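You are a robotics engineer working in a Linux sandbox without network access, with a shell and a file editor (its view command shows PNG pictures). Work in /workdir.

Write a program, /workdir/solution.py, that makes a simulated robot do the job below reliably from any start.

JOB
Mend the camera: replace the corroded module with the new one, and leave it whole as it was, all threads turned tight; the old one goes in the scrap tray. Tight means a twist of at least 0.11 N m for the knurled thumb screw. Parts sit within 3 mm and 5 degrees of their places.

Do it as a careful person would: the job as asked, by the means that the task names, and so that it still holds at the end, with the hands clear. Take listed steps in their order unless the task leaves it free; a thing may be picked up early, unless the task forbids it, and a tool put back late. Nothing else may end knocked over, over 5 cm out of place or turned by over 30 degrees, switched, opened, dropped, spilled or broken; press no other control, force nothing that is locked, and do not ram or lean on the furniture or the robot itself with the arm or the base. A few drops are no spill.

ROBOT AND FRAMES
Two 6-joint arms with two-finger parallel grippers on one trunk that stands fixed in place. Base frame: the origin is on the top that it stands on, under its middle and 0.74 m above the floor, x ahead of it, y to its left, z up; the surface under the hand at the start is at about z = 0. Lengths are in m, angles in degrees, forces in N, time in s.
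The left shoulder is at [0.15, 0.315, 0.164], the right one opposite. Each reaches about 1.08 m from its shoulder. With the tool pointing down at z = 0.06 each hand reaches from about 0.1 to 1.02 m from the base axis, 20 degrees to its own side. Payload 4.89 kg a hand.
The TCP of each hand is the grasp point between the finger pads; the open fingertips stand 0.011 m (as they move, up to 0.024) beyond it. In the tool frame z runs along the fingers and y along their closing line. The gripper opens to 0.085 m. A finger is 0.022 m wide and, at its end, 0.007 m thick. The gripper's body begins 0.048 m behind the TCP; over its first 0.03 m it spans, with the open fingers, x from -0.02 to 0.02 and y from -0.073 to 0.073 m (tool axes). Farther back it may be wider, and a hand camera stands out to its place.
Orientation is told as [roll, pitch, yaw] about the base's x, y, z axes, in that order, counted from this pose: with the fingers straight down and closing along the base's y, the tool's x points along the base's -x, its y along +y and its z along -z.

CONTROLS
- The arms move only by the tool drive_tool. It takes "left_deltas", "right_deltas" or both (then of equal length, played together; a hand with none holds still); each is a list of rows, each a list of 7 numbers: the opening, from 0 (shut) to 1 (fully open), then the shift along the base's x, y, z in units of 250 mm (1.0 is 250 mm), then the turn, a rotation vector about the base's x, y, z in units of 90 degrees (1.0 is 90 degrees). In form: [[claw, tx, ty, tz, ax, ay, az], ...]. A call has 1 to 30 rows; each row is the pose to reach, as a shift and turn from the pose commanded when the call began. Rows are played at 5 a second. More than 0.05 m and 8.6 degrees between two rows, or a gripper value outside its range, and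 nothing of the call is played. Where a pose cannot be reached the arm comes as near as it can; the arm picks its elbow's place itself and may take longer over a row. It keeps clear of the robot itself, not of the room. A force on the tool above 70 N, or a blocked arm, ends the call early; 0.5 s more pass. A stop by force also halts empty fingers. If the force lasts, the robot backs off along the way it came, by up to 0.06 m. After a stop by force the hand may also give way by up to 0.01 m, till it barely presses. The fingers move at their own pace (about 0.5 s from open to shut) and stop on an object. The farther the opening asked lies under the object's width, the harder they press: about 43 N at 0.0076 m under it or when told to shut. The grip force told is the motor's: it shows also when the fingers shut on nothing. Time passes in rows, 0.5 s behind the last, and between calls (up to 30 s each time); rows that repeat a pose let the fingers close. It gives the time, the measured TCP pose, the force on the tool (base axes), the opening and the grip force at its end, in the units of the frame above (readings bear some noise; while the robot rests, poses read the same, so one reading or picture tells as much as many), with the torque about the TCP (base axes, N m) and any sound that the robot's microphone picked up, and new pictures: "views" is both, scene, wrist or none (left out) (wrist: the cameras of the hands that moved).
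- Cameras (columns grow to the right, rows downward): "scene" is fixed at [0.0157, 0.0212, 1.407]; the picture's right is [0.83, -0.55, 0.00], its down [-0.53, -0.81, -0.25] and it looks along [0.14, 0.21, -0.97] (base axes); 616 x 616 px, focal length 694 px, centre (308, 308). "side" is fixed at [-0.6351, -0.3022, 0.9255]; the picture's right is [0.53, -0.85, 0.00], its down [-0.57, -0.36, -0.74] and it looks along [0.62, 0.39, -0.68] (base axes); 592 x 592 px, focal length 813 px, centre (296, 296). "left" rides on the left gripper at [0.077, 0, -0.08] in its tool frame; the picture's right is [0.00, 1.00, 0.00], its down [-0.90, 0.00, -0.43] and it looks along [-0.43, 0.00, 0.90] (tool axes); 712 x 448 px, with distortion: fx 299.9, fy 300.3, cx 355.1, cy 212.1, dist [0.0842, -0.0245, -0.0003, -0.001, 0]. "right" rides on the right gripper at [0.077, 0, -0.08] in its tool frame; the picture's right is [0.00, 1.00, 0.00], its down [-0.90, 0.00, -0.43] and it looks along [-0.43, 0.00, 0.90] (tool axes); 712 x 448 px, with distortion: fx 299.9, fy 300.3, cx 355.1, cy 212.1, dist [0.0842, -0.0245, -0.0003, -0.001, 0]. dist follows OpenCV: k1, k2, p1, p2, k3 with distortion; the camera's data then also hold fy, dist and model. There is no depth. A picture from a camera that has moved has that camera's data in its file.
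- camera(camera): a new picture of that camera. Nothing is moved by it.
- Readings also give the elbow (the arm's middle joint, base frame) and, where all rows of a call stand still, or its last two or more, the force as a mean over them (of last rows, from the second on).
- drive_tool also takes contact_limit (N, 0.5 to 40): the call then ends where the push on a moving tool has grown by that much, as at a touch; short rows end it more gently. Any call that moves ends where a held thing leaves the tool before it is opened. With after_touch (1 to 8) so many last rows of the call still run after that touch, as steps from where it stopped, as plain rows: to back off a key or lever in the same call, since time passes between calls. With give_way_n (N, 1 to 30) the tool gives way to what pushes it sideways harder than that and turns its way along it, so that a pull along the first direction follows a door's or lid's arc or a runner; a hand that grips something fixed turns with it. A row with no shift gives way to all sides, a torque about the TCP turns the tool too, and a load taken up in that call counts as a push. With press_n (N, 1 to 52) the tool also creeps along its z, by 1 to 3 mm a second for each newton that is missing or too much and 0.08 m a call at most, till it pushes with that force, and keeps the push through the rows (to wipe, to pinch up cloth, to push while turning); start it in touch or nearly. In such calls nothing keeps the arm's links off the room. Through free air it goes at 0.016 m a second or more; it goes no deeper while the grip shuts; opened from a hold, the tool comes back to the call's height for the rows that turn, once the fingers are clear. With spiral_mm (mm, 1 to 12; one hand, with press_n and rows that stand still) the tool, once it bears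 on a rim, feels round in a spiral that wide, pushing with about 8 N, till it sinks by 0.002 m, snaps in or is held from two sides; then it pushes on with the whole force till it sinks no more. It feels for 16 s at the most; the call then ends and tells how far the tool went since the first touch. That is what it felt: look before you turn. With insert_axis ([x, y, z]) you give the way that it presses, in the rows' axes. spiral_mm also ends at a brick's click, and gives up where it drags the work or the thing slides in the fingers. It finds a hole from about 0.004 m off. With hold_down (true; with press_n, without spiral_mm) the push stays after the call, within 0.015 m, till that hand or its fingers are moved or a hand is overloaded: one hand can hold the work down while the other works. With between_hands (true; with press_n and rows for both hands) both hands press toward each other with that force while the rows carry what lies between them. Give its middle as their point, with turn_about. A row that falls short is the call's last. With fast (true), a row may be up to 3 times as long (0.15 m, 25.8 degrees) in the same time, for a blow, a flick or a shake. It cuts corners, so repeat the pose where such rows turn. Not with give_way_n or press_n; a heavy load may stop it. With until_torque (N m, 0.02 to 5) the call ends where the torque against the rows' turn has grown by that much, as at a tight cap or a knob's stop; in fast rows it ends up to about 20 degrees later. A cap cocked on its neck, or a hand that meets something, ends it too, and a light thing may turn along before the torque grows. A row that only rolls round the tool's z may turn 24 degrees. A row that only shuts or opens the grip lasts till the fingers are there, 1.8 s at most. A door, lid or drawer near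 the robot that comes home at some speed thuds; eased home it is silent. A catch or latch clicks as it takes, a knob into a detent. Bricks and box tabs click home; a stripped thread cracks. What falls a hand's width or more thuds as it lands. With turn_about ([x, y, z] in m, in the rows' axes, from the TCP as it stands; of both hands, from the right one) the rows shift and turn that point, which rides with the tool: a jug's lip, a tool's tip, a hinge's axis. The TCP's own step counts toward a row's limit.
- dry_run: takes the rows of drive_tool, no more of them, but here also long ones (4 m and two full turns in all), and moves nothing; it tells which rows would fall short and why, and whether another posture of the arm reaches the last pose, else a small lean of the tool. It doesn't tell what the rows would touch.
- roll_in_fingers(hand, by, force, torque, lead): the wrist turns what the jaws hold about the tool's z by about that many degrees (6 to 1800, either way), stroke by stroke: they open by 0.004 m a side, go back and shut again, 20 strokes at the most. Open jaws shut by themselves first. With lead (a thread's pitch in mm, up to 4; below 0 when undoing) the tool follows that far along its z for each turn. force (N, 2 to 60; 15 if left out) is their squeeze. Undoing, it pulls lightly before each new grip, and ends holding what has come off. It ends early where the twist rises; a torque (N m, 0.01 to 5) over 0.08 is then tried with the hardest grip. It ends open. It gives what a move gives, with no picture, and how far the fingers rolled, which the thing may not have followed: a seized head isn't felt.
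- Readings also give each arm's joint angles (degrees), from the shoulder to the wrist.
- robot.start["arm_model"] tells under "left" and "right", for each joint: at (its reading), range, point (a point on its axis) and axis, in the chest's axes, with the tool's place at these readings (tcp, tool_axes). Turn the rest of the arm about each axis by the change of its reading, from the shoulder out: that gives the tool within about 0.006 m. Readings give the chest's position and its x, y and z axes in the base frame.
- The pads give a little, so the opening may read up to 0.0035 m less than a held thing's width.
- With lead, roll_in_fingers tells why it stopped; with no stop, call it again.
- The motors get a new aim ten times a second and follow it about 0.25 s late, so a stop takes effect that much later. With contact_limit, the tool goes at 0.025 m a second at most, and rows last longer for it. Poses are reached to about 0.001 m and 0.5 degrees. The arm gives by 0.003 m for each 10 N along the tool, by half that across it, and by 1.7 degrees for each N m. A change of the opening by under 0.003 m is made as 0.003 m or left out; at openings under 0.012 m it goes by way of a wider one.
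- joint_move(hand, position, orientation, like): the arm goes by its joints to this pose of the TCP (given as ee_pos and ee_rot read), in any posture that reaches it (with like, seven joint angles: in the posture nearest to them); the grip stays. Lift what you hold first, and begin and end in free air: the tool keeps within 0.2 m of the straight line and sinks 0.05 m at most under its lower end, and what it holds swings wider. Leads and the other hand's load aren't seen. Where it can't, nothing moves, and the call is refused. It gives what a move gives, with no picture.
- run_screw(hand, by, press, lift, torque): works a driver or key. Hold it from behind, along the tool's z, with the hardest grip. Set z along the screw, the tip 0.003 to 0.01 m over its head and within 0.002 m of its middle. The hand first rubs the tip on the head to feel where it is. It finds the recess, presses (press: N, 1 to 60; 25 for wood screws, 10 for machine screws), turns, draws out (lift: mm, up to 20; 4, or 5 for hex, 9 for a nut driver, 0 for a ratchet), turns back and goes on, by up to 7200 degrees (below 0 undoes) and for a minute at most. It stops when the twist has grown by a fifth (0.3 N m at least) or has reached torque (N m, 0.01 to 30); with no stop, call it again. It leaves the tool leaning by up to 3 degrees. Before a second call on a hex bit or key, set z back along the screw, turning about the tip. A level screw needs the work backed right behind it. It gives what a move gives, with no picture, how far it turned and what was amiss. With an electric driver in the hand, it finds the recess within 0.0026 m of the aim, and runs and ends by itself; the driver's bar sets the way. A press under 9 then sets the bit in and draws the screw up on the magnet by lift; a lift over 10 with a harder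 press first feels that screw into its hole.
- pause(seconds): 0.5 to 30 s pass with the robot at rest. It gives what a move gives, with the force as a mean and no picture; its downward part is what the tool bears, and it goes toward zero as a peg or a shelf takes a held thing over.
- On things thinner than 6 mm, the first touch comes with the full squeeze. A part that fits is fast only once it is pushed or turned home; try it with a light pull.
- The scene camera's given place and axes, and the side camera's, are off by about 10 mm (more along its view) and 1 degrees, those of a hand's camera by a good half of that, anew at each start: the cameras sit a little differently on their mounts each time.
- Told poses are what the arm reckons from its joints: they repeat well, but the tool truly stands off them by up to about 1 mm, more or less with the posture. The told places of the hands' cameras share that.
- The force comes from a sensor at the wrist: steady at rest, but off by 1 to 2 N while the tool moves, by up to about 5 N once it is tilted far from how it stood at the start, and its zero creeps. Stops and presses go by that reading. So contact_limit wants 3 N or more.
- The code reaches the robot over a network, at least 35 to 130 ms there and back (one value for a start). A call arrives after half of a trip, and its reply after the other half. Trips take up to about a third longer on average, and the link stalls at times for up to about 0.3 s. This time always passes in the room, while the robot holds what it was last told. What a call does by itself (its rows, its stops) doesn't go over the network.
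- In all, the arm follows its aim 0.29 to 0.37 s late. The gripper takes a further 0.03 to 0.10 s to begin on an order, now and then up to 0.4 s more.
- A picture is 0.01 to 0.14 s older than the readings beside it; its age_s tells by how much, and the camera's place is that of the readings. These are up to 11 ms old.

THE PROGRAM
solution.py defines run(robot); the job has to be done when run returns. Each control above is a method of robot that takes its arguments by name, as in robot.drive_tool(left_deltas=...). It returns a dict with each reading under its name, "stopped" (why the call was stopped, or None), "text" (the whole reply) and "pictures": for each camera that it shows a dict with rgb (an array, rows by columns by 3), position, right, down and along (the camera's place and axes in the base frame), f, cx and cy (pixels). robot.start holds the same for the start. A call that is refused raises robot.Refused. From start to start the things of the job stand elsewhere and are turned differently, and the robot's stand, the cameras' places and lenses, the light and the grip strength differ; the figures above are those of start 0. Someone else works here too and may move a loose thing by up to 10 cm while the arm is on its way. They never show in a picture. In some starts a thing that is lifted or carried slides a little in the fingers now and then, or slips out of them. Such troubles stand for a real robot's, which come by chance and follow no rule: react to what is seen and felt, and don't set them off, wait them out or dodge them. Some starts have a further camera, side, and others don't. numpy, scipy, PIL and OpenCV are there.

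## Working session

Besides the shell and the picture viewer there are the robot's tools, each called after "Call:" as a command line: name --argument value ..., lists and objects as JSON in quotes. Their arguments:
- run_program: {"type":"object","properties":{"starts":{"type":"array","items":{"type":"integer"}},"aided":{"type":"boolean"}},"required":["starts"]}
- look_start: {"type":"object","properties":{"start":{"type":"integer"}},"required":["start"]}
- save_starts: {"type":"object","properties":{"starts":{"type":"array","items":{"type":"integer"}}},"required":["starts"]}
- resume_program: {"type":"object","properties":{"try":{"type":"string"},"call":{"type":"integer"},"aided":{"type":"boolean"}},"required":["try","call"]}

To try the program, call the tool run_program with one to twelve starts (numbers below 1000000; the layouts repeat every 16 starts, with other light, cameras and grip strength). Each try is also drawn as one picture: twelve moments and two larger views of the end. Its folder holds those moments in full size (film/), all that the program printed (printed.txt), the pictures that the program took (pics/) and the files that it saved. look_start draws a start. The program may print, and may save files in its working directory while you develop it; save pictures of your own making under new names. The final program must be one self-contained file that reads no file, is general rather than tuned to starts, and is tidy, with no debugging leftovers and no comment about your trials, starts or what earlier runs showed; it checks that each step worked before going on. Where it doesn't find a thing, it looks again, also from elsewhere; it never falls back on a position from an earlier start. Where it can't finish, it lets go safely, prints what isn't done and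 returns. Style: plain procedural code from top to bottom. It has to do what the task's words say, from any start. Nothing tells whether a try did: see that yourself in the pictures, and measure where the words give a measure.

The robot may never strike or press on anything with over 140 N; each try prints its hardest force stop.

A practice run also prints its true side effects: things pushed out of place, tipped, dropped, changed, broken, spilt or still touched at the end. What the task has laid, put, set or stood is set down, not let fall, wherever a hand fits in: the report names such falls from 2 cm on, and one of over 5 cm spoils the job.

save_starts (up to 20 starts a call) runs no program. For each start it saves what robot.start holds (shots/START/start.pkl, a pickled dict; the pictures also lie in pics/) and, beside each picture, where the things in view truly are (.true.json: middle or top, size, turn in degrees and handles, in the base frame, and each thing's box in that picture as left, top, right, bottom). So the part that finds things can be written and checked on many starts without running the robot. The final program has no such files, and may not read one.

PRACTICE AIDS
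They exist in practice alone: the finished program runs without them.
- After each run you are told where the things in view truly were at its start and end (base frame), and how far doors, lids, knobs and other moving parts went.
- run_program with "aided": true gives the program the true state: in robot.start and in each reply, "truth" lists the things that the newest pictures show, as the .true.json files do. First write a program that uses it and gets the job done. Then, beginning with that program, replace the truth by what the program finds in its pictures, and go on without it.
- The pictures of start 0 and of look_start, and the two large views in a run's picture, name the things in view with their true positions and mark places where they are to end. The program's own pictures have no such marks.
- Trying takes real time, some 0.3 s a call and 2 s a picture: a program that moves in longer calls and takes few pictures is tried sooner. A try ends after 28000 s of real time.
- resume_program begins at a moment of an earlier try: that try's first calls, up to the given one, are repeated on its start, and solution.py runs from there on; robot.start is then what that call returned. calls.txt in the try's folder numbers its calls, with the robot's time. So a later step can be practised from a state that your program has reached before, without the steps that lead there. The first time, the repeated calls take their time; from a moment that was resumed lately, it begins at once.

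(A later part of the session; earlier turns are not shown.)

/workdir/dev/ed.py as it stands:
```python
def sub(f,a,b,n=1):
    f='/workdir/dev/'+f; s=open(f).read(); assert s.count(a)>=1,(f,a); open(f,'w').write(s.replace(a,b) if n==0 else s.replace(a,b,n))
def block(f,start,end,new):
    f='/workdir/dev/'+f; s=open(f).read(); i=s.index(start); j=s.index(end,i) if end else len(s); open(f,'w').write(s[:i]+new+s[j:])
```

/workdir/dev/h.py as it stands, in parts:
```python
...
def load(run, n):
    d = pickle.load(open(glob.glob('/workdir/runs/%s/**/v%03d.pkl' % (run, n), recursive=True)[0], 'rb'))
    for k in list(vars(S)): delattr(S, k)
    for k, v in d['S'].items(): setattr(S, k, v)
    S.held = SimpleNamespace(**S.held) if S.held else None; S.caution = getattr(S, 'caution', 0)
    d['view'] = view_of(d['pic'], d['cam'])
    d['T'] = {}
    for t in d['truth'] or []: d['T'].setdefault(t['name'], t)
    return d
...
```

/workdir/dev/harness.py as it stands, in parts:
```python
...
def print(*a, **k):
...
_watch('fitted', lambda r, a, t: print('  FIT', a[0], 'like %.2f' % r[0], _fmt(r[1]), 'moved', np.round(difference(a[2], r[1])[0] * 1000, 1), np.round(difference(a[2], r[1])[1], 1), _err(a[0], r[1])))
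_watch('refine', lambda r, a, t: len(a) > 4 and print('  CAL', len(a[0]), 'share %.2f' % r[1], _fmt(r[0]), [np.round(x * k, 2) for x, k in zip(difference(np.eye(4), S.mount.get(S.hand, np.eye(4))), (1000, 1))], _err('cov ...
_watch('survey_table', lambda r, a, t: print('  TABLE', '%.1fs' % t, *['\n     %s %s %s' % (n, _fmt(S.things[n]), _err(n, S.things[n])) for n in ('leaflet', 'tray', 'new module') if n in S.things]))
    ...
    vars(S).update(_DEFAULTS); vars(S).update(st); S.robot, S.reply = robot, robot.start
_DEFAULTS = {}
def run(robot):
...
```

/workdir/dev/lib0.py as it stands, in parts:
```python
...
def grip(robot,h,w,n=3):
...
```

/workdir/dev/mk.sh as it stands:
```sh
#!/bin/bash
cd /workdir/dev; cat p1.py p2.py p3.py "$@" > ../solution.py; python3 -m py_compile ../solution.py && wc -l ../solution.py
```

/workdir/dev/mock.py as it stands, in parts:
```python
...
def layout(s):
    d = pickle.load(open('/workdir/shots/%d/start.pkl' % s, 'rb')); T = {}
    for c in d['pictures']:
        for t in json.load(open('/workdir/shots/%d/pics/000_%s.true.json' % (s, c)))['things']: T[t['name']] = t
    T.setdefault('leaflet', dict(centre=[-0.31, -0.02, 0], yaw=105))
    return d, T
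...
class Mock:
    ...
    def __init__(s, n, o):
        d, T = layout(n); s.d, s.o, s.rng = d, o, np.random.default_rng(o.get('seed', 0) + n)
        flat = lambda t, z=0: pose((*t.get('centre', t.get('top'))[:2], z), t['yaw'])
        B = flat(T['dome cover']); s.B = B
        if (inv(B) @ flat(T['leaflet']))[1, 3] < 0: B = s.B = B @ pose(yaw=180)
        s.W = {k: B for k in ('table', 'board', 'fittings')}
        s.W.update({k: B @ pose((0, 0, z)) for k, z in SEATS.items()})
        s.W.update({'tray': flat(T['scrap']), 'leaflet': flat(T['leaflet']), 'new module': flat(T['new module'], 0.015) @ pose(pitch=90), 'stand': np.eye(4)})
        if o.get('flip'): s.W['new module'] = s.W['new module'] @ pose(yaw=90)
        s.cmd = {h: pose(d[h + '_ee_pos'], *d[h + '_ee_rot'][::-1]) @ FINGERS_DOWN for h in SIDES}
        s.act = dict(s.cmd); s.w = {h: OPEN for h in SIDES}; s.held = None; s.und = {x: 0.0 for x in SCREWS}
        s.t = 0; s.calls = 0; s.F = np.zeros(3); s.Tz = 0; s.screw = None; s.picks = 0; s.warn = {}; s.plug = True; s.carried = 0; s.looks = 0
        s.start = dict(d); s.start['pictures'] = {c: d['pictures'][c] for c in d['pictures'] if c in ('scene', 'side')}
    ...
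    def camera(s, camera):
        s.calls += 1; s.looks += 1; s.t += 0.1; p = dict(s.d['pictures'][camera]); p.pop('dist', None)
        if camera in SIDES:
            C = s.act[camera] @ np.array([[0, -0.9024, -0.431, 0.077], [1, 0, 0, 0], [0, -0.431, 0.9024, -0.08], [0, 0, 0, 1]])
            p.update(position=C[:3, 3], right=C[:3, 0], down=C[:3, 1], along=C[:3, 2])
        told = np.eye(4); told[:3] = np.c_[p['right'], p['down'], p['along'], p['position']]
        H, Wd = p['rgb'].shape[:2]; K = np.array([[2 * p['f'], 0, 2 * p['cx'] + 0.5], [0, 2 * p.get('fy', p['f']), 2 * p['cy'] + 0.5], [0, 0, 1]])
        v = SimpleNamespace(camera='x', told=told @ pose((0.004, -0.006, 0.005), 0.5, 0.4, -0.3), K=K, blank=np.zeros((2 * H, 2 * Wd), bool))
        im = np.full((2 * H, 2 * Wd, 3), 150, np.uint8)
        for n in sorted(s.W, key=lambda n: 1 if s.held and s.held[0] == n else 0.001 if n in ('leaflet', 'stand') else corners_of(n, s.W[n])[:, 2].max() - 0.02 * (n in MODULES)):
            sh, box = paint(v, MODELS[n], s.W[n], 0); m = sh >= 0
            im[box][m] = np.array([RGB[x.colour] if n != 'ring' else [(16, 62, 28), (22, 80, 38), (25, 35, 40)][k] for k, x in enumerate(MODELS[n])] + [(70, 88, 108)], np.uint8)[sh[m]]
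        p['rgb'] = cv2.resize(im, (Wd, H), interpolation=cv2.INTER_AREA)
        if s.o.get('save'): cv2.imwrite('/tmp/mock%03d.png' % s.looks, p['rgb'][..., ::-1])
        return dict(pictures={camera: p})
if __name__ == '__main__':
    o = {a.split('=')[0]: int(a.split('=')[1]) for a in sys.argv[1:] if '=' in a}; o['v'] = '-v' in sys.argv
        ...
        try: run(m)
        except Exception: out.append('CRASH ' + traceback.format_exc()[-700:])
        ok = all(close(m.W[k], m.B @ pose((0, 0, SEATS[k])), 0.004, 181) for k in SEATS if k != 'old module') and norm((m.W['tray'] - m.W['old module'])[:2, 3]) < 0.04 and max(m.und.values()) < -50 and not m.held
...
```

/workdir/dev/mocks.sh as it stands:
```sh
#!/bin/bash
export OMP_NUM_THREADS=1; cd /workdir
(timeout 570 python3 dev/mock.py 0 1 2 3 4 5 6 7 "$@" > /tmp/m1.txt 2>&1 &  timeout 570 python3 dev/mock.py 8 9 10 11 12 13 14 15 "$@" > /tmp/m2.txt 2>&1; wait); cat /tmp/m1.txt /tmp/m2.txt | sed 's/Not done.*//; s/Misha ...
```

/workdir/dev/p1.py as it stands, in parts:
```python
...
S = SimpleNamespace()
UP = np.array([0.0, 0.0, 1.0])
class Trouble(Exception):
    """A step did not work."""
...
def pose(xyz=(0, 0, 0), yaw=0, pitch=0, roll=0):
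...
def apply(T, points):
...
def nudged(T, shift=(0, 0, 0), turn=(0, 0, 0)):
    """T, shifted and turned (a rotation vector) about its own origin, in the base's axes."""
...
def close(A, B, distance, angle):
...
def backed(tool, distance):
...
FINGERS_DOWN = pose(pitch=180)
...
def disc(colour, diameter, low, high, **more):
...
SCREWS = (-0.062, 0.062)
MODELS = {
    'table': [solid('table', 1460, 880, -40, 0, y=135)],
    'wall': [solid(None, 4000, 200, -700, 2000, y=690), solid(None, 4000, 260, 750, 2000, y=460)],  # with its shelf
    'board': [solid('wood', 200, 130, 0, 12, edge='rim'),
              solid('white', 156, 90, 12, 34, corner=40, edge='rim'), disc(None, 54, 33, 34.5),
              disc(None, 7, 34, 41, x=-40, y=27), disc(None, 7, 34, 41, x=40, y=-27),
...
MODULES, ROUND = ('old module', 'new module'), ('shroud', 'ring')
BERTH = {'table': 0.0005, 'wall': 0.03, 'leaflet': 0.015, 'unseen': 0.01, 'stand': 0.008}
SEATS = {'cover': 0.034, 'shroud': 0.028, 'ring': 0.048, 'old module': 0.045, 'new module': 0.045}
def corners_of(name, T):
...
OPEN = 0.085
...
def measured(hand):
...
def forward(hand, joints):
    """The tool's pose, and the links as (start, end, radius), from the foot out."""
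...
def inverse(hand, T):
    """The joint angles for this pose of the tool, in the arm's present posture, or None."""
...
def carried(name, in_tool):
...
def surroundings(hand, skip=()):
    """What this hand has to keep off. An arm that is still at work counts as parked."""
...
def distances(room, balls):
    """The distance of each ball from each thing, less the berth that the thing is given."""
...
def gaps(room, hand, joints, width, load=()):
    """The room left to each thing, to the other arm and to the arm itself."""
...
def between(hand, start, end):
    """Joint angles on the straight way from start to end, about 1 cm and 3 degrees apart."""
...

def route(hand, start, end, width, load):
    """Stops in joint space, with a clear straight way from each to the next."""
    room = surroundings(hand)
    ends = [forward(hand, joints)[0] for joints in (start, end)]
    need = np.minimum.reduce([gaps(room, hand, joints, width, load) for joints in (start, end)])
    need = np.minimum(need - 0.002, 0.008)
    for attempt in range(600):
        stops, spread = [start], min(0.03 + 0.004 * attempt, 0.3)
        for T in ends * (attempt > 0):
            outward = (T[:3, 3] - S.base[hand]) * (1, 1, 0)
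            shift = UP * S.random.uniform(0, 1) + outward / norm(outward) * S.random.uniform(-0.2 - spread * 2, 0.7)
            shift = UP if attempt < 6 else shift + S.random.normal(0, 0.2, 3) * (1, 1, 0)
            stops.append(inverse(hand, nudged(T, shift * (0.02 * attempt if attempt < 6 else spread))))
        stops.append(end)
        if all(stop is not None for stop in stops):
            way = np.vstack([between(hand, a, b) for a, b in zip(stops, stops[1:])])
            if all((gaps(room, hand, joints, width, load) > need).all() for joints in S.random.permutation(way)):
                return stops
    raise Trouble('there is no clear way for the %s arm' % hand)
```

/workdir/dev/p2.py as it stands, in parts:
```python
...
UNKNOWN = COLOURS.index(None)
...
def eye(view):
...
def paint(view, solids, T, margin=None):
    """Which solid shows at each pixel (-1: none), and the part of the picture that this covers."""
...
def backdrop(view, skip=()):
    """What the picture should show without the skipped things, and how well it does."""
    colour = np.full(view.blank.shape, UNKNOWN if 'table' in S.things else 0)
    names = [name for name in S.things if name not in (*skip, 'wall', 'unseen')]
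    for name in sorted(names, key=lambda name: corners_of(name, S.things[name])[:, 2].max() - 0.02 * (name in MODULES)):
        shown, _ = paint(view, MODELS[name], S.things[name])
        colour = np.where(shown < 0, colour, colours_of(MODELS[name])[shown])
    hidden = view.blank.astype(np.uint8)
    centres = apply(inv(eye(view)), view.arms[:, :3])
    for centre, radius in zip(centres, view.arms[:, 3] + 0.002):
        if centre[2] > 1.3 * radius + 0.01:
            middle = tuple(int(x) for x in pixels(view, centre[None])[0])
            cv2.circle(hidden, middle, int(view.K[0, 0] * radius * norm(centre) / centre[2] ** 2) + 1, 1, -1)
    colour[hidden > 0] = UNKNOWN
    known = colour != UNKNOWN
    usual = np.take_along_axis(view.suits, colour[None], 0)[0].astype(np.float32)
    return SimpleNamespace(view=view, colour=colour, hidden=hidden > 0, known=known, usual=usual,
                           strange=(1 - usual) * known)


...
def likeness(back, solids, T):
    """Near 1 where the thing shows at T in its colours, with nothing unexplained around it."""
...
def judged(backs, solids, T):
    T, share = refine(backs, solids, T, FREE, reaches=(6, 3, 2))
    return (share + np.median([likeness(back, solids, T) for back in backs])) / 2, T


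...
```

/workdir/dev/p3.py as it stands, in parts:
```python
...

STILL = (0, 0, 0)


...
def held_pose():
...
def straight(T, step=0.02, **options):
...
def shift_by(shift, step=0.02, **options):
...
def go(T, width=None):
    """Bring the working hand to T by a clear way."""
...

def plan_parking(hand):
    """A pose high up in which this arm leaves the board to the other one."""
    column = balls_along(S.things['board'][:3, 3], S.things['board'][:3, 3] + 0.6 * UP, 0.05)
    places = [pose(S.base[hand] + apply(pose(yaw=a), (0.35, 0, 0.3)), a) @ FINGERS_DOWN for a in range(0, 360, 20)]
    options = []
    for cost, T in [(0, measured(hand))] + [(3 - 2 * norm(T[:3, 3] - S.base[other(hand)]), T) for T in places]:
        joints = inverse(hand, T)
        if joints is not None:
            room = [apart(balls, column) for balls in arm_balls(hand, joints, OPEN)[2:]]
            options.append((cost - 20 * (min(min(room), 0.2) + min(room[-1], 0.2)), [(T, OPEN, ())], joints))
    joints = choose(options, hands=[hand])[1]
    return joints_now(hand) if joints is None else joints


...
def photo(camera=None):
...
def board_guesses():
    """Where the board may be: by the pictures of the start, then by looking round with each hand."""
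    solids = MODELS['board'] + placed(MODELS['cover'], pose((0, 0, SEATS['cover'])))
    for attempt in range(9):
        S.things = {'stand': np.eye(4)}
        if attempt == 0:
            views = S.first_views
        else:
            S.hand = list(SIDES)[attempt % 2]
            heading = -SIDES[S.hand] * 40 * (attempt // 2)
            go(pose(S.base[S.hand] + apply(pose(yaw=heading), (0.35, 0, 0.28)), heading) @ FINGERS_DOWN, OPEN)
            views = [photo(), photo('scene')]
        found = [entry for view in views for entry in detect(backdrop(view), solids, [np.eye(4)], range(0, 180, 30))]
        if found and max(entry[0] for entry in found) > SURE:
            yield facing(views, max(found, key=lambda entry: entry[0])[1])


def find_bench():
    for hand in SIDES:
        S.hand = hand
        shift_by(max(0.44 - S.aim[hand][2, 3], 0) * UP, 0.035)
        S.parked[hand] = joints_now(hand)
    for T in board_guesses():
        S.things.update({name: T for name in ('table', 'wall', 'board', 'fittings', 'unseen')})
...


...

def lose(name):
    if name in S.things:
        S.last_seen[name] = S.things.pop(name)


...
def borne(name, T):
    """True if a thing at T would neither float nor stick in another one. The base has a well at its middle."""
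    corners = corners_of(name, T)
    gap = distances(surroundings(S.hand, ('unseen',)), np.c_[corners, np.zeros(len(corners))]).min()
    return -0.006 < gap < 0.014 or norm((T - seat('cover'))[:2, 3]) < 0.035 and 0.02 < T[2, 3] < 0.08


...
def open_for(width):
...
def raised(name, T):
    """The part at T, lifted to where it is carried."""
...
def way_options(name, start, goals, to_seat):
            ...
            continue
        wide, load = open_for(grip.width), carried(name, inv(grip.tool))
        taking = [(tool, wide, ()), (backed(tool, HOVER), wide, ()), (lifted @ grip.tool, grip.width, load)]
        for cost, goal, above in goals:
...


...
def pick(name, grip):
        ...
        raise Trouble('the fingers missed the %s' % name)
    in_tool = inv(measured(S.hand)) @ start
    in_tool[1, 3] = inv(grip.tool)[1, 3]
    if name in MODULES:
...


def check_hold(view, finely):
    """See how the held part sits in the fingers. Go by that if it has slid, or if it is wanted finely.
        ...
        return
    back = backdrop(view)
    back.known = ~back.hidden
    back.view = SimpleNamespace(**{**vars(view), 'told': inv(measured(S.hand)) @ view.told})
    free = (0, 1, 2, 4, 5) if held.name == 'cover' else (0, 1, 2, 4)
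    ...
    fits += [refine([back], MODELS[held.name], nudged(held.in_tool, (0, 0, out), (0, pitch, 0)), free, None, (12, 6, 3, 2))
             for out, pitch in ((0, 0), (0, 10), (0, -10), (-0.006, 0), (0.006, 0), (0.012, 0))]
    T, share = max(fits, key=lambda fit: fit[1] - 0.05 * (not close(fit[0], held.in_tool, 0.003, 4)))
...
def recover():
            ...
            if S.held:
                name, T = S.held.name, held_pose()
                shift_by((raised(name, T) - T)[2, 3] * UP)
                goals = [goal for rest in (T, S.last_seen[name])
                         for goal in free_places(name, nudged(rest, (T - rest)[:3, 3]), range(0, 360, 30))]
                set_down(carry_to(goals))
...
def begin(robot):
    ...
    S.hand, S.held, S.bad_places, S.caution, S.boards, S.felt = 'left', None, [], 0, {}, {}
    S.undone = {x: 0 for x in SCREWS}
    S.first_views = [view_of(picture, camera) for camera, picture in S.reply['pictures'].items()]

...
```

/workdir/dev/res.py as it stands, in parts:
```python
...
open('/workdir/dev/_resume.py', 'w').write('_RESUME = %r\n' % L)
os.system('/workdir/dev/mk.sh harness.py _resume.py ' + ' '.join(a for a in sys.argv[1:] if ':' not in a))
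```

View /tmp/o.png

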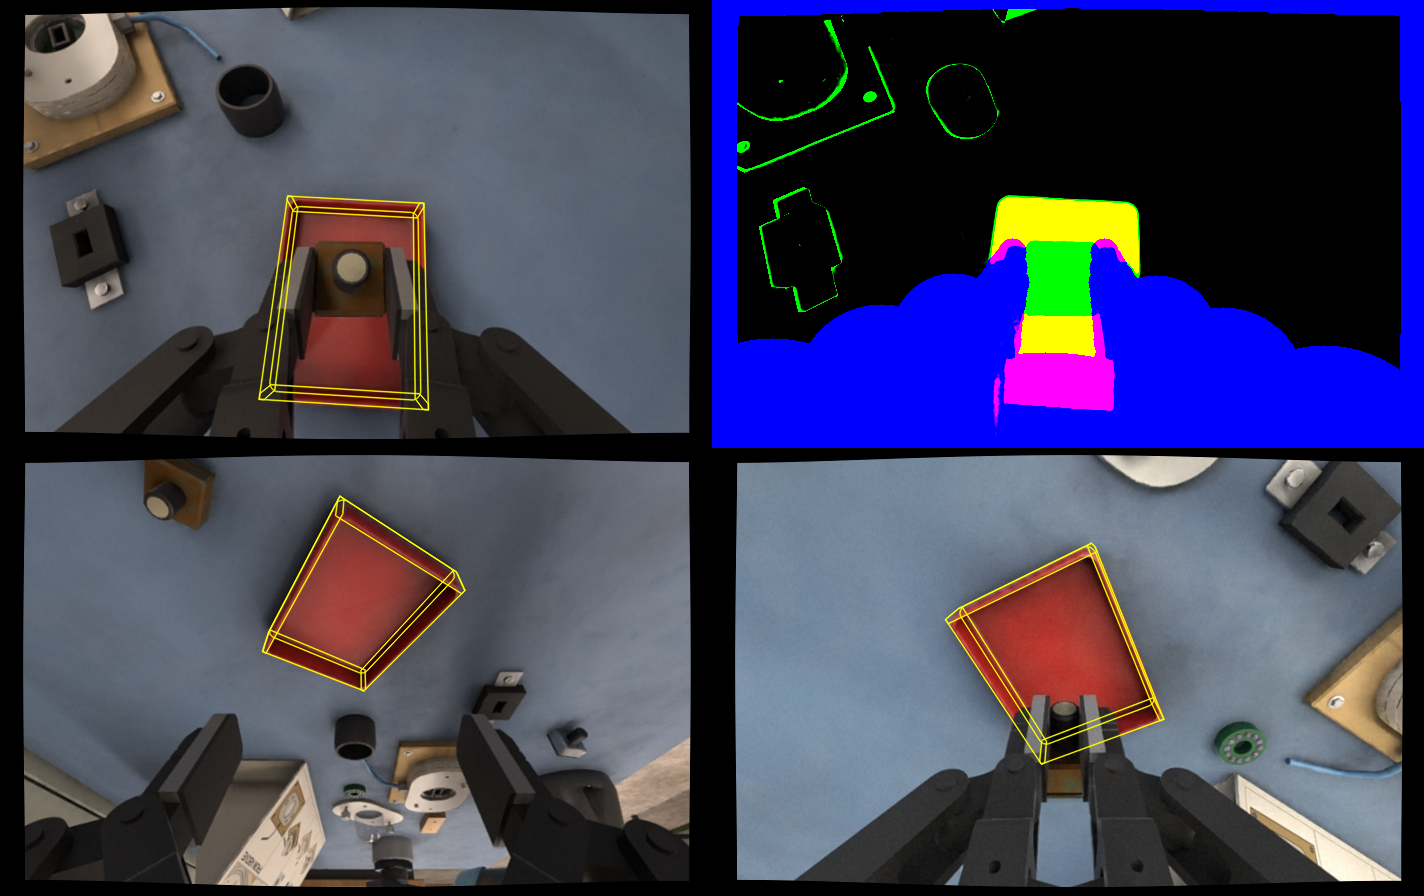

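```bash
cd /workdir; cat > /tmp/sh.py <<'E'
import sys; sys.argv=['x']
exec(open('/workdir/dev/mock.py').read().split("if __name__")[0])
ims=[]
for n,c in ((2,'scene'),(9,'side'),(10,'side'),(12,'side'),(15,'side'),(3,'side')):
    m=Mock(n,{}); d=m.d
    p=d['pictures'][c]; im=np.ascontiguousarray(p['rgb']).copy()
    told=np.eye(4); told[:3]=np.c_[p['right'],p['down'],p['along'],p['position']]
    for x in np.arange(-2.4,2.5,.2):
      for y in np.arange(-.6,.7,.2):
        q=apply(inv(told)@m.B,(x,y,-.74))
        if q[2]>.05 and abs(x)>.75:
            u=(int(q[0]/q[2]*p['f']+p['cx']),int(q[1]/q[2]*p['f']+p['cy'])); cv2.circle(im,u,2,(255,0,0),-1)
            if abs(y)<.01 or abs(y-.4)<.01: cv2.putText(im,'%.1f,%.1f'%(x,y),u,0,.35,(0,0,255),1)
    ims.append(cv2.resize(im,(560,560),interpolation=cv2.INTER_AREA))
big=np.vstack([np.hstack(ims[:3]),np.hstack(ims[3:])])
cv2.imwrite('/tmp/o.png',big[...,::-1])
E
python3 /tmp/sh.py
```

```text
(no output)
```

View /tmp/o.png

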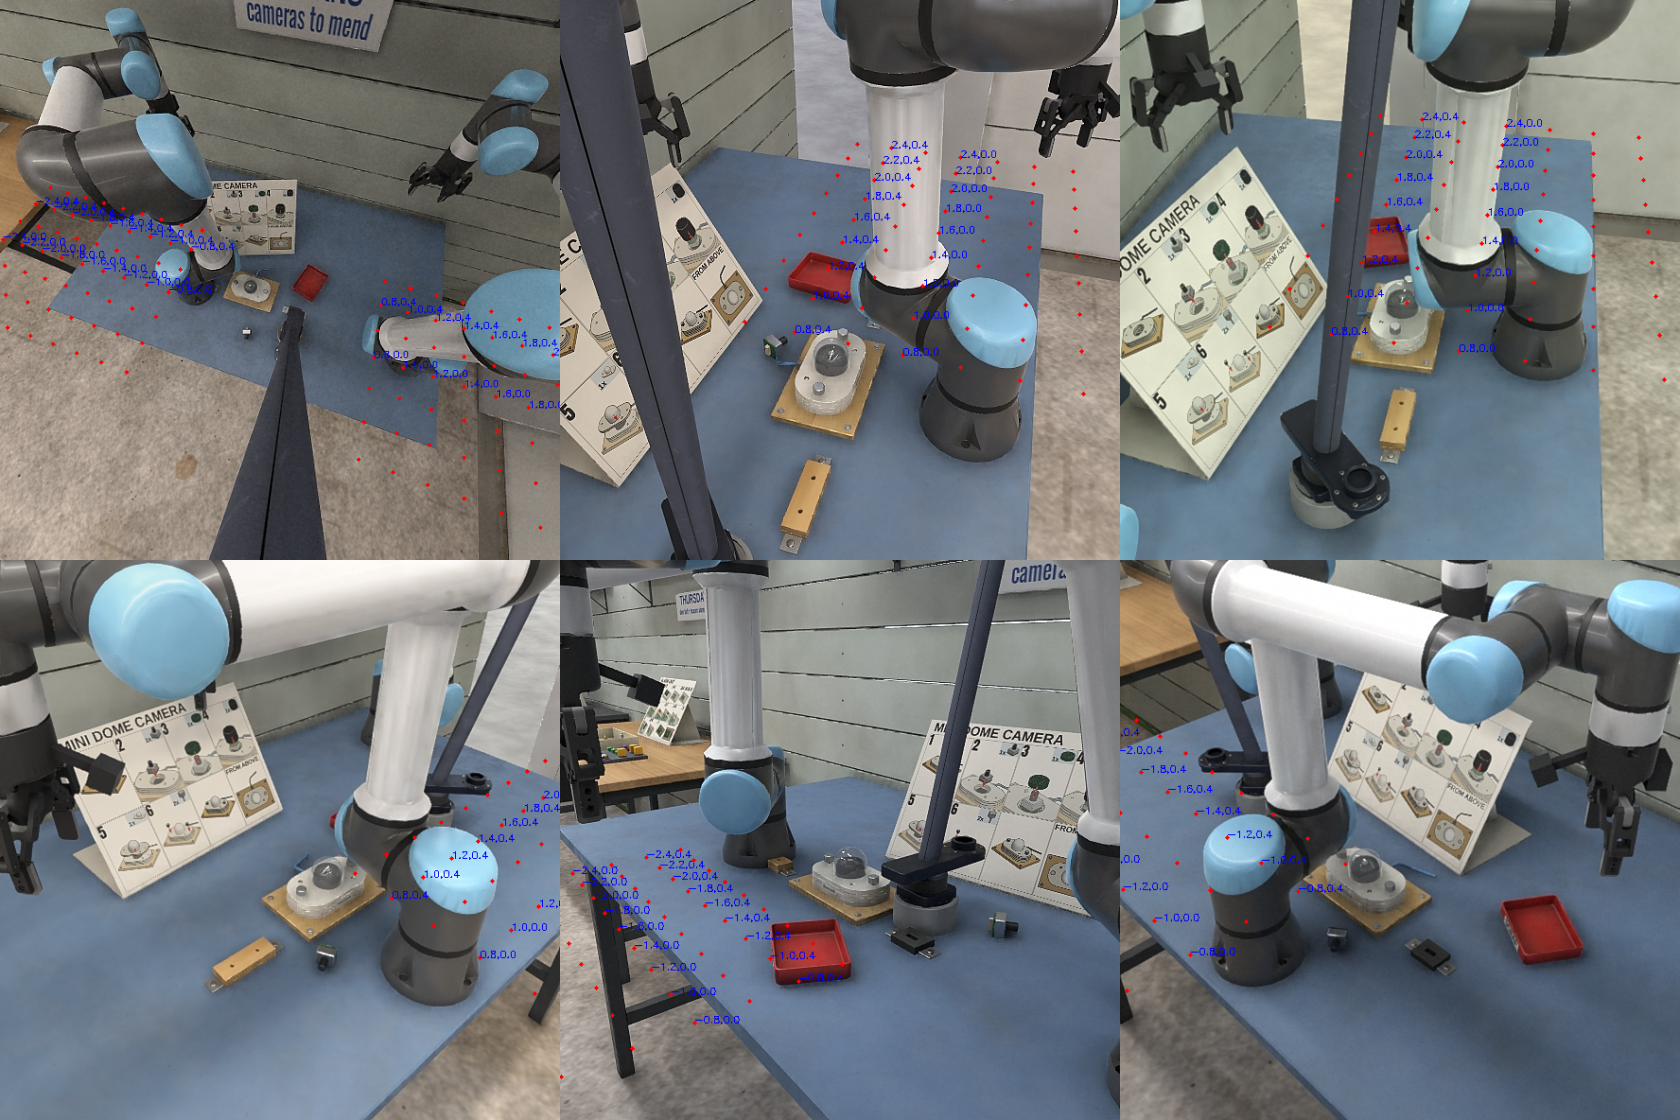

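```bash
cd /workdir; python3 - <<'E'
exec(open('/workdir/dev/ed.py').read())
sub('p1.py', "'leaflet': 0.015,", "'leaflet': 0.008,")
block('p1.py', "def route(hand, start, end, width, load):", None, '''def detours(hand, start, end, clear):
    """Ways from start to end that may be clear: over the top, and then by trees of random stops from both ends."""
    yield [start, end]
    for height in np.arange(0.02, 0.13, 0.02):
        above = [inverse(hand, nudged(forward(hand, joints)[0], height * UP)) for joints in (start, end)]
        if all(joints is not None for joints in above):
            yield [start, *above, end]
    trees = [[start]], [[end]]
    for attempt in range(4000):
        own, far = trees[attempt % 2], trees[1 - attempt % 2]
        branch = own[S.random.integers(len(own))]
        T, size = forward(hand, branch[-1])[0], S.random.uniform(0.1, 1)
        upright = np.degrees(np.cross(T[:3, 2], -UP)) * S.random.uniform() * (not S.held)
        stop = inverse(hand, nudged(T, size * S.random.normal((0, 0, 0.04), 0.1),
                                    size * (upright + S.random.normal(0, 50) * UP)))
        if stop is not None and clear(branch[-1], stop):
            own.append(branch + [stop])
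            way = own[-1] + min(far, key=lambda branch: norm((branch[-1] - stop) * (1, 1, 1, 0.5, 0.5, 0.1)))[::-1]
            yield way[::-1] if attempt % 2 else way


def route(hand, start, end, width, load):
    """Stops in joint space, with a clear straight way from each to the next."""
    room, known = surroundings(hand), {}
    need = np.minimum.reduce([gaps(room, hand, joints, width, load) for joints in (start, end)])
    need = np.minimum(need - 0.002, 0.008)

    def clear(first, second):
        key = frozenset((first.tobytes(), second.tobytes()))
        if key not in known:
            way = S.random.permutation(between(hand, first, second))
            known[key] = all((gaps(room, hand, joints, width, load) > need).all() for joints in way)
        return known[key]

    for way in detours(hand, start, end, clear):
        if all(map(clear, way, way[1:])):
            stops = [0]
            while stops[-1] < len(way) - 1:
                stops.append(next(k for k in range(len(way) - 1, 0, -1) if clear(way[stops[-1]], way[k])))
            return [way[k] for k in stops]
    raise Trouble('there is no clear way for the %s arm' % hand)
''')
sub('p2.py', """    colour[hidden > 0] = UNKNOWN
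""", """    if S.held and S.held.name not in skip:
        shown, _ = paint(view, MODELS[S.held.name], measured(S.hand) @ S.held.in_tool)
        hidden |= cv2.dilate((shown >= 0).astype(np.uint8), np.ones((9, 9)))
    colour[hidden > 0] = UNKNOWN
""")
sub('p2.py', """    return (share + np.median([likeness(back, solids, T) for back in backs])) / 2, T""",
"""    like = np.median([likeness(back, solids, T) for back in backs])
    return (like + share) / 2 if any(s.edge is not None for s in solids) else like, T""")
sub('p3.py', "    back = backdrop(view)\n    back.known = ~back.hidden\n    back.view =", "    back = backdrop(view, (held.name,))\n    back.known = ~back.hidden\n    back.view =")
sub('p3.py', "(-0.006, 0), (0.006, 0), (0.012, 0))]", "(-0.006, 0), (0.006, 0), (0.012, 0), (0.018, 0))]")
sub('p3.py', """    corners = corners_of(name, T)
    gap = distances(surroundings(S.hand, ('unseen',)), np.c_[corners, np.zeros(len(corners))]).min()
""", """    corners, room = corners_of(name, T), surroundings(S.hand, ('unseen',))
    gap = (distances(room, np.c_[corners, np.zeros(len(corners))]).min(1) + room.berths).min()
""")
sub('p3.py', "max(0.44 - S.aim[hand][2, 3], 0)", "max(HIGH - S.aim[hand][2, 3], 0)")
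sub('p3.py', "go(pose(S.base[S.hand] + apply(pose(yaw=heading), (0.35, 0, 0.28)), heading) @ FINGERS_DOWN, OPEN)", "go(perch(S.hand, heading), OPEN)")
sub('p3.py', """    places = [pose(S.base[hand] + apply(pose(yaw=a), (0.35, 0, 0.3)), a) @ FINGERS_DOWN for a in range(0, 360, 20)]
""", """    places = [perch(hand, heading) for heading in range(0, 360, 20)]
""")
sub('p3.py', "def plan_parking(hand):", '''def perch(hand, heading):
    return pose(S.base[hand] * (1, 1, 0) + apply(pose(yaw=heading), (0.35, 0, HIGH)), heading) @ FINGERS_DOWN


def plan_parking(hand):''')
sub('p3.py', "STILL = (0, 0, 0)\n", "STILL, HIGH = (0, 0, 0), 0.41\n")
sub('p3.py', """                name, T = S.held.name, held_pose()
                shift_by((raised(name, T) - T)[2, 3] * UP)
""", """                name, T = S.held.name, held_pose()
                shift_by((raised(name, T) - T)[2, 3] * UP)
                check_hold(photo(), False)
""")
# memory of failed grips
sub('p3.py', """        wide, load = open_for(grip.width), carried(name, inv(grip.tool))
""", """        cant += 3 * sum(close(tool, failed, 0.012, 20) for failed in S.bad_grips)
        wide, load = open_for(grip.width), carried(name, inv(grip.tool))
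""")
sub('p3.py', """    lose(name)
    straight(backed(tool, 0.022))
""", """    lose(name)
    S.bad_grips.append(tool)
    straight(backed(tool, 0.022))
""")
sub('p3.py', """    in_tool = inv(measured(S.hand)) @ start
""", """    S.bad_grips.pop()
    in_tool = inv(measured(S.hand)) @ start
""")
sub('p3.py', "    S.undone = {x: 0 for x in SCREWS}\n    S.first", "    S.undone, S.bad_grips = {x: 0 for x in SCREWS}, []\n    S.first")
sub('h.py', "S.caution = getattr(S, 'caution', 0)", "S.caution = getattr(S, 'caution', 0); S.bad_grips = getattr(S, 'bad_grips', [])")
sub('harness.py', "_DEFAULTS = {}", "_DEFAULTS = {'bad_grips': []}")
sub('harness.py', "lambda r, a, t: len(a) > 4 and print('  CAL'", "lambda r, a, t: len(a) > 4 and a[4] and print('  CAL'")
sub('mock.py', "s.W = {k: B for k in ('table', 'board', 'fittings')}", "s.W = {k: B for k in ('table', 'board', 'fittings', 'wall')}")
sub('mock.py', "        for n in sorted(s.W, key=", "        for n in sorted([k for k in s.W if k != 'wall'], key=")
E
OMP_NUM_THREADS=1 python3 dev/loc.py 020_start24 020_start22 shroud tray; W=200 dev/mocks.sh
```

```text
start22 25 shroud true tilt 0 sure 0.89 tilt 0 err 1.2 2.7s
start22 39 tray true tilt None sure 0.90 tilt 1 err 2.3 2.4s
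start22 44 tray true tilt None sure 0.95 tilt 2 err 2.0 2.3s
start24 19 shroud true tilt 90 sure 0.82 tilt 90 err 0.8 2.6s
start24 23 shroud true tilt 90 sure 0.84 tilt 90 err 1.0 2.6s
start24 42 shroud true tilt 90 sure 0.81 tilt 91 err 0.9 2.5s
start24 47 shroud true tilt 90 sure 0.79 tilt 90 err 0.8 2.6s
start24 92 shroud true tilt 90 sure 0.81 tilt 91 err 0.5 2.5s
start24 97 shroud true tilt 90 sure 0.81 tilt 90 err 0.7 2.3s
start24 118 shroud true tilt 90 sure 0.86 tilt 90 err 0.5 2.7s
start24 123 shroud true tilt 90 sure 0.85 tilt 90 err 0.2 2.5s
0 FAIL t=8 calls=5 looks=1 cpu=1   CRASH   File "/workdir/dev/mock.py", line 158, in <module>
    try: run(m)
         ~~~^^^
  File "<string>", line 1683, in run
  File "<string>", line 1659, in attempt
  File "<string>", line 947, in find_bench
  File "<string>", line 874, in survey_board
  File "<string>", line 850, in look_at
  File "<string>", line 830, in photo
  File "/workdir/dev/mock.py", line 131, in camera
    im[box][m] = np.array([RGB[x.colour] if n != 'ring' else [(16, 62, 28), (22, 80, 38), (25, 35, 40)][k] for k, x in enumerate(MODELS[n])] + [(70, 88, 108)], np.uint8)[sh[m]]
                                                             ~~~~~~~~~~~~~~~~~~~~~~~~~~~~~~~~~~~~~~~~~~^^^
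IndexError: list index out of range

1 FAIL t=8 calls=4 looks=1 cpu=0   CRASH   File "/workdir/dev/mock.py", line 158, in <module>
    try: run(m)
         ~~~^^^
  File "<string>", line 1683, in run
  File "<string>", line 1659, in attempt
  File "<string>", line 947, in find_bench
  File "<string>", line 874, in survey_board
  File "<string>", line 850, in look_at
  File "<string>", line 830, in photo
  File "/workdir/dev/mock.py", line 131, in camera
    im[box][m] = np.array([RGB[x.colour] if n != 'ring' else [(16, 62, 28), (22, 80, 38), (25, 35, 40)][k] for k, x in enumerate(MODELS[n])] + [(70, 88, 108)], np.uint8)[sh[m]]
                                                             ~~~~~~~~~~~~~~~~~~~~~~~~~~~~~~~~~~~~~~~~~~^^^
IndexError: list index out of range

2 FAIL t=8 calls=4 looks=1 cpu=0   CRASH   File "/workdir/dev/mock.py", line 158, in <module>
    try: run(m)
         ~~~^^^
  File "<string>", line 1683, in run
  File "<string>", line 1659, in attempt
  File "<string>", line 947, in find_bench
  File "<string>", line 874, in survey_board
  File "<string>", line 850, in look_at
  File "<string>", line 830, in photo
  File "/workdir/dev/mock.py", line 131, in camera
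    im[box][m] = np.array([RGB[x.colour] if n != 'ring' else [(16, 62, 28), (22, 80, 38), (25, 35, 40)][k] for k, x in enumerate(MODELS[n])] + [(70, 88, 108)], np.uint8)[sh[m]]
                                                             ~~~~~~~~~~~~~~~~~~~~~~~~~~~~~~~~~~~~~~~~~~^^^
IndexError: list index out of range

3 FAIL t=7 calls=4 looks=1 cpu=1   CRASH   File "/workdir/dev/mock.py", line 158, in <module>
    try: run(m)
         ~~~^^^
  File "<string>", line 1683, in run
  File "<string>", line 1659, in attempt
  File "<string>", line 947, in find_bench
  File "<string>", line 874, in survey_board
  File "<string>", line 850, in look_at
  File "<string>", line 830, in photo
  File "/workdir/dev/mock.py", line 131, in camera
    im[box][m] = np.array([RGB[x.colour] if n != 'ring' else [(16, 62, 28), (22, 80, 38), (25, 35, 40)][k] for k, x in enumerate(MODELS[n])] + [(70, 88, 108)], np.uint8)[sh[m]]
                                                             ~~~~~~~~~~~~~~~~~~~~~~~~~~~~~~~~~~~~~~~~~~^^^
IndexError: list index out of range

4 FAIL t=5 calls=4 looks=1 cpu=1   CRASH   File "/workdir/dev/mock.py", line 158, in <module>
    try: run(m)
         ~~~^^^
  File "<string>", line 1683, in run
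  File "<string>", line 1659, in attempt
  File "<string>", line 947, in find_bench
  File "<string>", line 874, in survey_board
  File "<string>", line 850, in look_at
  File "<string>", line 830, in photo
  File "/workdir/dev/mock.py", line 131, in camera
    im[box][m] = np.array([RGB[x.colour] if n != 'ring' else [(16, 62, 28), (22, 80, 38), (25, 35, 40)][k] for k, x in enumerate(MODELS[n])] + [(70, 88, 108)], np.uint8)[sh[m]]
                                                             ~~~~~~~~~~~~~~~~~~~~~~~~~~~~~~~~~~~~~~~~~~^^^
IndexError: list index out of range

5 FAIL t=5 calls=4 looks=1 cpu=1   CRASH   File "/workdir/dev/mock.py", line 158, in <module>
    try: run(m)
         ~~~^^^
  File "<string>", line 1683, in run
  File "<string>", line 1659, in attempt
  File "<string>", line 947, in find_bench
  File "<string>", line 874, in survey_board
  File "<string>", line 850, in look_at
  File "<string>", line 830, in photo
  File "/workdir/dev/mock.py", line 131, in camera
    im[box][m] = np.array([RGB[x.colour] if n != 'ring' else [(16, 62, 28), (22, 80, 38), (25, 35, 40)][k] for k, x in enumerate(MODELS[n])] + [(70, 88, 108)], np.uint8)[sh[m]]
                                                             ~~~~~~~~~~~~~~~~~~~~~~~~~~~~~~~~~~~~~~~~~~^^^
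IndexError: list index out of range

6 FAIL t=8 calls=4 looks=1 cpu=1   CRASH   File "/workdir/dev/mock.py", line 158, in <module>
    try: run(m)
         ~~~^^^
  File "<string>", line 1683, in run
  File "<string>", line 1659, in attempt
  File "<string>", line 947, in find_bench
  File "<string>", line 874, in survey_board
  File "<string>", line 850, in look_at
  File "<string>", line 830, in photo
  File "/workdir/dev/mock.py", line 131, in camera
    im[box][m] = np.array([RGB[x.colour] if n != 'ring' else [(16, 62, 28), (22, 80, 38), (25, 35, 40)][k] for k, x in enumerate(MODELS[n])] + [(70, 88, 108)], np.uint8)[sh[m]]
                                                             ~~~~~~~~~~~~~~~~~~~~~~~~~~~~~~~~~~~~~~~~~~^^^
IndexError: list index out of range

7 FAIL t=8 calls=4 looks=1 cpu=1   CRASH   File "/workdir/dev/mock.py", line 158, in <module>
    try: run(m)
         ~~~^^^
  File "<string>", line 1683, in run
  File "<string>", line 1659, in attempt
  File "<string>", line 947, in find_bench
  File "<string>", line 874, in survey_board
  File "<string>", line 850, in look_at
  File "<string>", line 830, in photo
  File "/workdir/dev/mock.py", line 131, in camera
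    im[box][m] = np.array([RGB[x.colour] if n != 'ring' else [(16, 62, 28), (22, 80, 38), (25, 35, 40)][k] for k, x in enumerate(MODELS[n])] + [(70, 88, 108)], np.uint8)[sh[m]]
                                                             ~~~~~~~~~~~~~~~~~~~~~~~~~~~~~~~~~~~~~~~~~~^^^
IndexError: list index out of range

8 FAIL t=10 calls=6 looks=1 cpu=1   CRASH   File "/workdir/dev/mock.py", line 158, in <module>
    try: run(m)
         ~~~^^^
  File "<string>", line 1683, in run
  File "<string>", line 1659, in attempt
  File "<string>", line 947, in find_bench
  File "<string>", line 874, in survey_board
  File "<string>", line 850, in look_at
  File "<string>", line 830, in photo
  File "/workdir/dev/mock.py", line 131, in camera
    im[box][m] = np.array([RGB[x.colour] if n != 'ring' else [(16, 62, 28), (22, 80, 38), (25, 35, 40)][k] for k, x in enumerate(MODELS[n])] + [(70, 88, 108)], np.uint8)[sh[m]]
                                                             ~~~~~~~~~~~~~~~~~~~~~~~~~~~~~~~~~~~~~~~~~~^^^
IndexError: list index out of range

9 FAIL t=8 calls=4 looks=1 cpu=1   CRASH   File "/workdir/dev/mock.py", line 158, in <module>
    try: run(m)
         ~~~^^^
  File "<string>", line 1683, in run
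  File "<string>", line 1659, in attempt
  File "<string>", line 947, in find_bench
  File "<string>", line 874, in survey_board
  File "<string>", line 850, in look_at
  File "<string>", line 830, in photo
  File "/workdir/dev/mock.py", line 131, in camera
    im[box][m] = np.array([RGB[x.colour] if n != 'ring' else [(16, 62, 28), (22, 80, 38), (25, 35, 40)][k] for k, x in enumerate(MODELS[n])] + [(70, 88, 108)], np.uint8)[sh[m]]
                                                             ~~~~~~~~~~~~~~~~~~~~~~~~~~~~~~~~~~~~~~~~~~^^^
IndexError: list index out of range

10 FAIL t=6 calls=4 looks=1 cpu=1   CRASH   File "/workdir/dev/mock.py", line 158, in <module>
    try: run(m)
         ~~~^^^
  File "<string>", line 1683, in run
  File "<string>", line 1659, in attempt
  File "<string>", line 947, in find_bench
  File "<string>", line 874, in survey_board
  File "<string>", line 850, in look_at
  File "<string>", line 830, in photo
  File "/workdir/dev/mock.py", line 131, in camera
    im[box][m] = np.array([RGB[x.colour] if n != 'ring' else [(16, 62, 28), (22, 80, 38), (25, 35, 40)][k] for k, x in enumerate(MODELS[n])] + [(70, 88, 108)], np.uint8)[sh[m]]
                                                             ~~~~~~~~~~~~~~~~~~~~~~~~~~~~~~~~~~~~~~~~~~^^^
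IndexError: list index out of range

11 FAIL t=12 calls=5 looks=1 cpu=1   CRASH   File "/workdir/dev/mock.py", line 158, in <module>
    try: run(m)
         ~~~^^^
  File "<string>", line 1683, in run
  File "<string>", line 1659, in attempt
  File "<string>", line 947, in find_bench
  File "<string>", line 874, in survey_board
  File "<string>", line 850, in look_at
  File "<string>", line 830, in photo
  File "/workdir/dev/mock.py", line 131, in camera
    im[box][m] = np.array([RGB[x.colour] if n != 'ring' else [(16, 62, 28), (22, 80, 38), (25, 35, 40)][k] for k, x in enumerate(MODELS[n])] + [(70, 88, 108)], np.uint8)[sh[m]]
                                                             ~~~~~~~~~~~~~~~~~~~~~~~~~~~~~~~~~~~~~~~~~~^^^
IndexError: list index out of range

12 FAIL t=12 calls=5 looks=1 cpu=1   CRASH   File "/workdir/dev/mock.py", line 158, in <module>
    try: run(m)
         ~~~^^^
  File "<string>", line 1683, in run
  File "<string>", line 1659, in attempt
  File "<string>", line 947, in find_bench
  File "<string>", line 874, in survey_board
  File "<string>", line 850, in look_at
  File "<string>", line 830, in photo
  File "/workdir/dev/mock.py", line 131, in camera
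    im[box][m] = np.array([RGB[x.colour] if n != 'ring' else [(16, 62, 28), (22, 80, 38), (25, 35, 40)][k] for k, x in enumerate(MODELS[n])] + [(70, 88, 108)], np.uint8)[sh[m]]
                                                             ~~~~~~~~~~~~~~~~~~~~~~~~~~~~~~~~~~~~~~~~~~^^^
IndexError: list index out of range

13 FAIL t=8 calls=5 looks=1 cpu=1   CRASH   File "/workdir/dev/mock.py", line 158, in <module>
    try: run(m)
         ~~~^^^
  File "<string>", line 1683, in run
  File "<string>", line 1659, in attempt
  File "<string>", line 947, in find_bench
  File "<string>", line 874, in survey_board
  File "<string>", line 850, in look_at
  File "<string>", line 830, in photo
  File "/workdir/dev/mock.py", line 131, in camera
    im[box][m] = np.array([RGB[x.colour] if n != 'ring' else [(16, 62, 28), (22, 80, 38), (25, 35, 40)][k] for k, x in enumerate(MODELS[n])] + [(70, 88, 108)], np.uint8)[sh[m]]
                                                             ~~~~~~~~~~~~~~~~~~~~~~~~~~~~~~~~~~~~~~~~~~^^^
IndexError: list index out of range

14 FAIL t=8 calls=5 looks=1 cpu=1   CRASH   File "/workdir/dev/mock.py", line 158, in <module>
    try: run(m)
         ~~~^^^
  File "<string>", line 1683, in run
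  File "<string>", line 1659, in attempt
  File "<string>", line 947, in find_bench
  File "<string>", line 874, in survey_board
  File "<string>", line 850, in look_at
  File "<string>", line 830, in photo
  File "/workdir/dev/mock.py", line 131, in camera
    im[box][m] = np.array([RGB[x.colour] if n != 'ring' else [(16, 62, 28), (22, 80, 38), (25, 35, 40)][k] for k, x in enumerate(MODELS[n])] + [(70, 88, 108)], np.uint8)[sh[m]]
                                                             ~~~~~~~~~~~~~~~~~~~~~~~~~~~~~~~~~~~~~~~~~~^^^
IndexError: list index out of range

15 FAIL t=10 calls=5 looks=1 cpu=1   CRASH   File "/workdir/dev/mock.py", line 158, in <module>
    try: run(m)
         ~~~^^^
  File "<string>", line 1683, in run
  File "<string>", line 1659, in attempt
  File "<string>", line 947, in find_bench
  File "<string>", line 874, in survey_board
  File "<string>", line 850, in look_at
  File "<string>", line 830, in photo
  File "/workdir/dev/mock.py", line 131, in camera
    im[box][m] = np.array([RGB[x.colour] if n != 'ring' else [(16, 62, 28), (22, 80, 38), (25, 35, 40)][k] for k, x in enumerate(MODELS[n])] + [(70, 88, 108)], np.uint8)[sh[m]]
                                                             ~~~~~~~~~~~~~~~~~~~~~~~~~~~~~~~~~~~~~~~~~~^^^
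IndexError: list index out of range
```

```bash
cd /workdir; python3 - <<'E'
exec(open('/workdir/dev/ed.py').read())
sub('mock.py', "(22, 80, 38), (25, 35, 40)][k]", "(22, 80, 38), (25, 35, 40), (25, 35, 40)][k]")
sub('mock.py', "        p['rgb'] = cv2.resize(im,", """            if n == 'ring' and apply(inv(s.W[n]), eye(v)[:3, 3])[2] > 0.01:
                for a in range(0, 360, 30):
                    sh, box = paint(v, [disc('any', 4, 9.6, 10.5, x=13, frame=pose(yaw=a))], s.W[n], 0); im[box][sh >= 0] = (120, 90, 130)
        p['rgb'] = cv2.resize(im,""")
sub('mock.py', "traceback.format_exc()[-700:]", "' '.join(traceback.format_exc()[-400:].split())")
E
W=200 dev/mocks.sh
```

```text
0 OK t=663 calls=335 looks=39 cpu=16 new:l65 new:l7 
1 OK t=636 calls=334 looks=43 cpu=18 new:r90 new:r45 new:r7 
2 OK t=752 calls=373 looks=46 cpu=20 new:l50 new:l14 
3 OK t=664 calls=338 looks=43 cpu=19 new:r90e new:r45 new:r7 
4 OK t=643 calls=323 looks=39 cpu=17 new:r60 new:r7 
5 OK t=644 calls=330 looks=39 cpu=16 new:r40 new:r7 
6 OK t=659 calls=337 looks=39 cpu=16 new:r45 new:r7 
7 OK t=657 calls=337 looks=43 cpu=19 new:r75 new:r45 new:r7 
8 OK t=643 calls=330 looks=39 cpu=17 new:r45 new:r7 
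9 OK t=720 calls=359 looks=55 cpu=24 new:r55 new:r14 
10 OK t=653 calls=334 looks=43 cpu=19 new:r90e new:r60 new:r7 
11 OK t=652 calls=337 looks=43 cpu=20 new:l90 new:l45 new:l7 
12 OK t=641 calls=322 looks=39 cpu=16 new:l60 new:l7 
13 OK t=652 calls=331 looks=43 cpu=18 new:l55 new:l7 
14 OK t=648 calls=328 looks=39 cpu=16 new:r60 new:r7 
15 OK t=903 calls=452 looks=54 cpu=38 new:l75 new:l75 new:r60 new:r7 
```

```bash
cd /workdir; dev/mk.sh harness.py
```

```text
1774 ../solution.py
```

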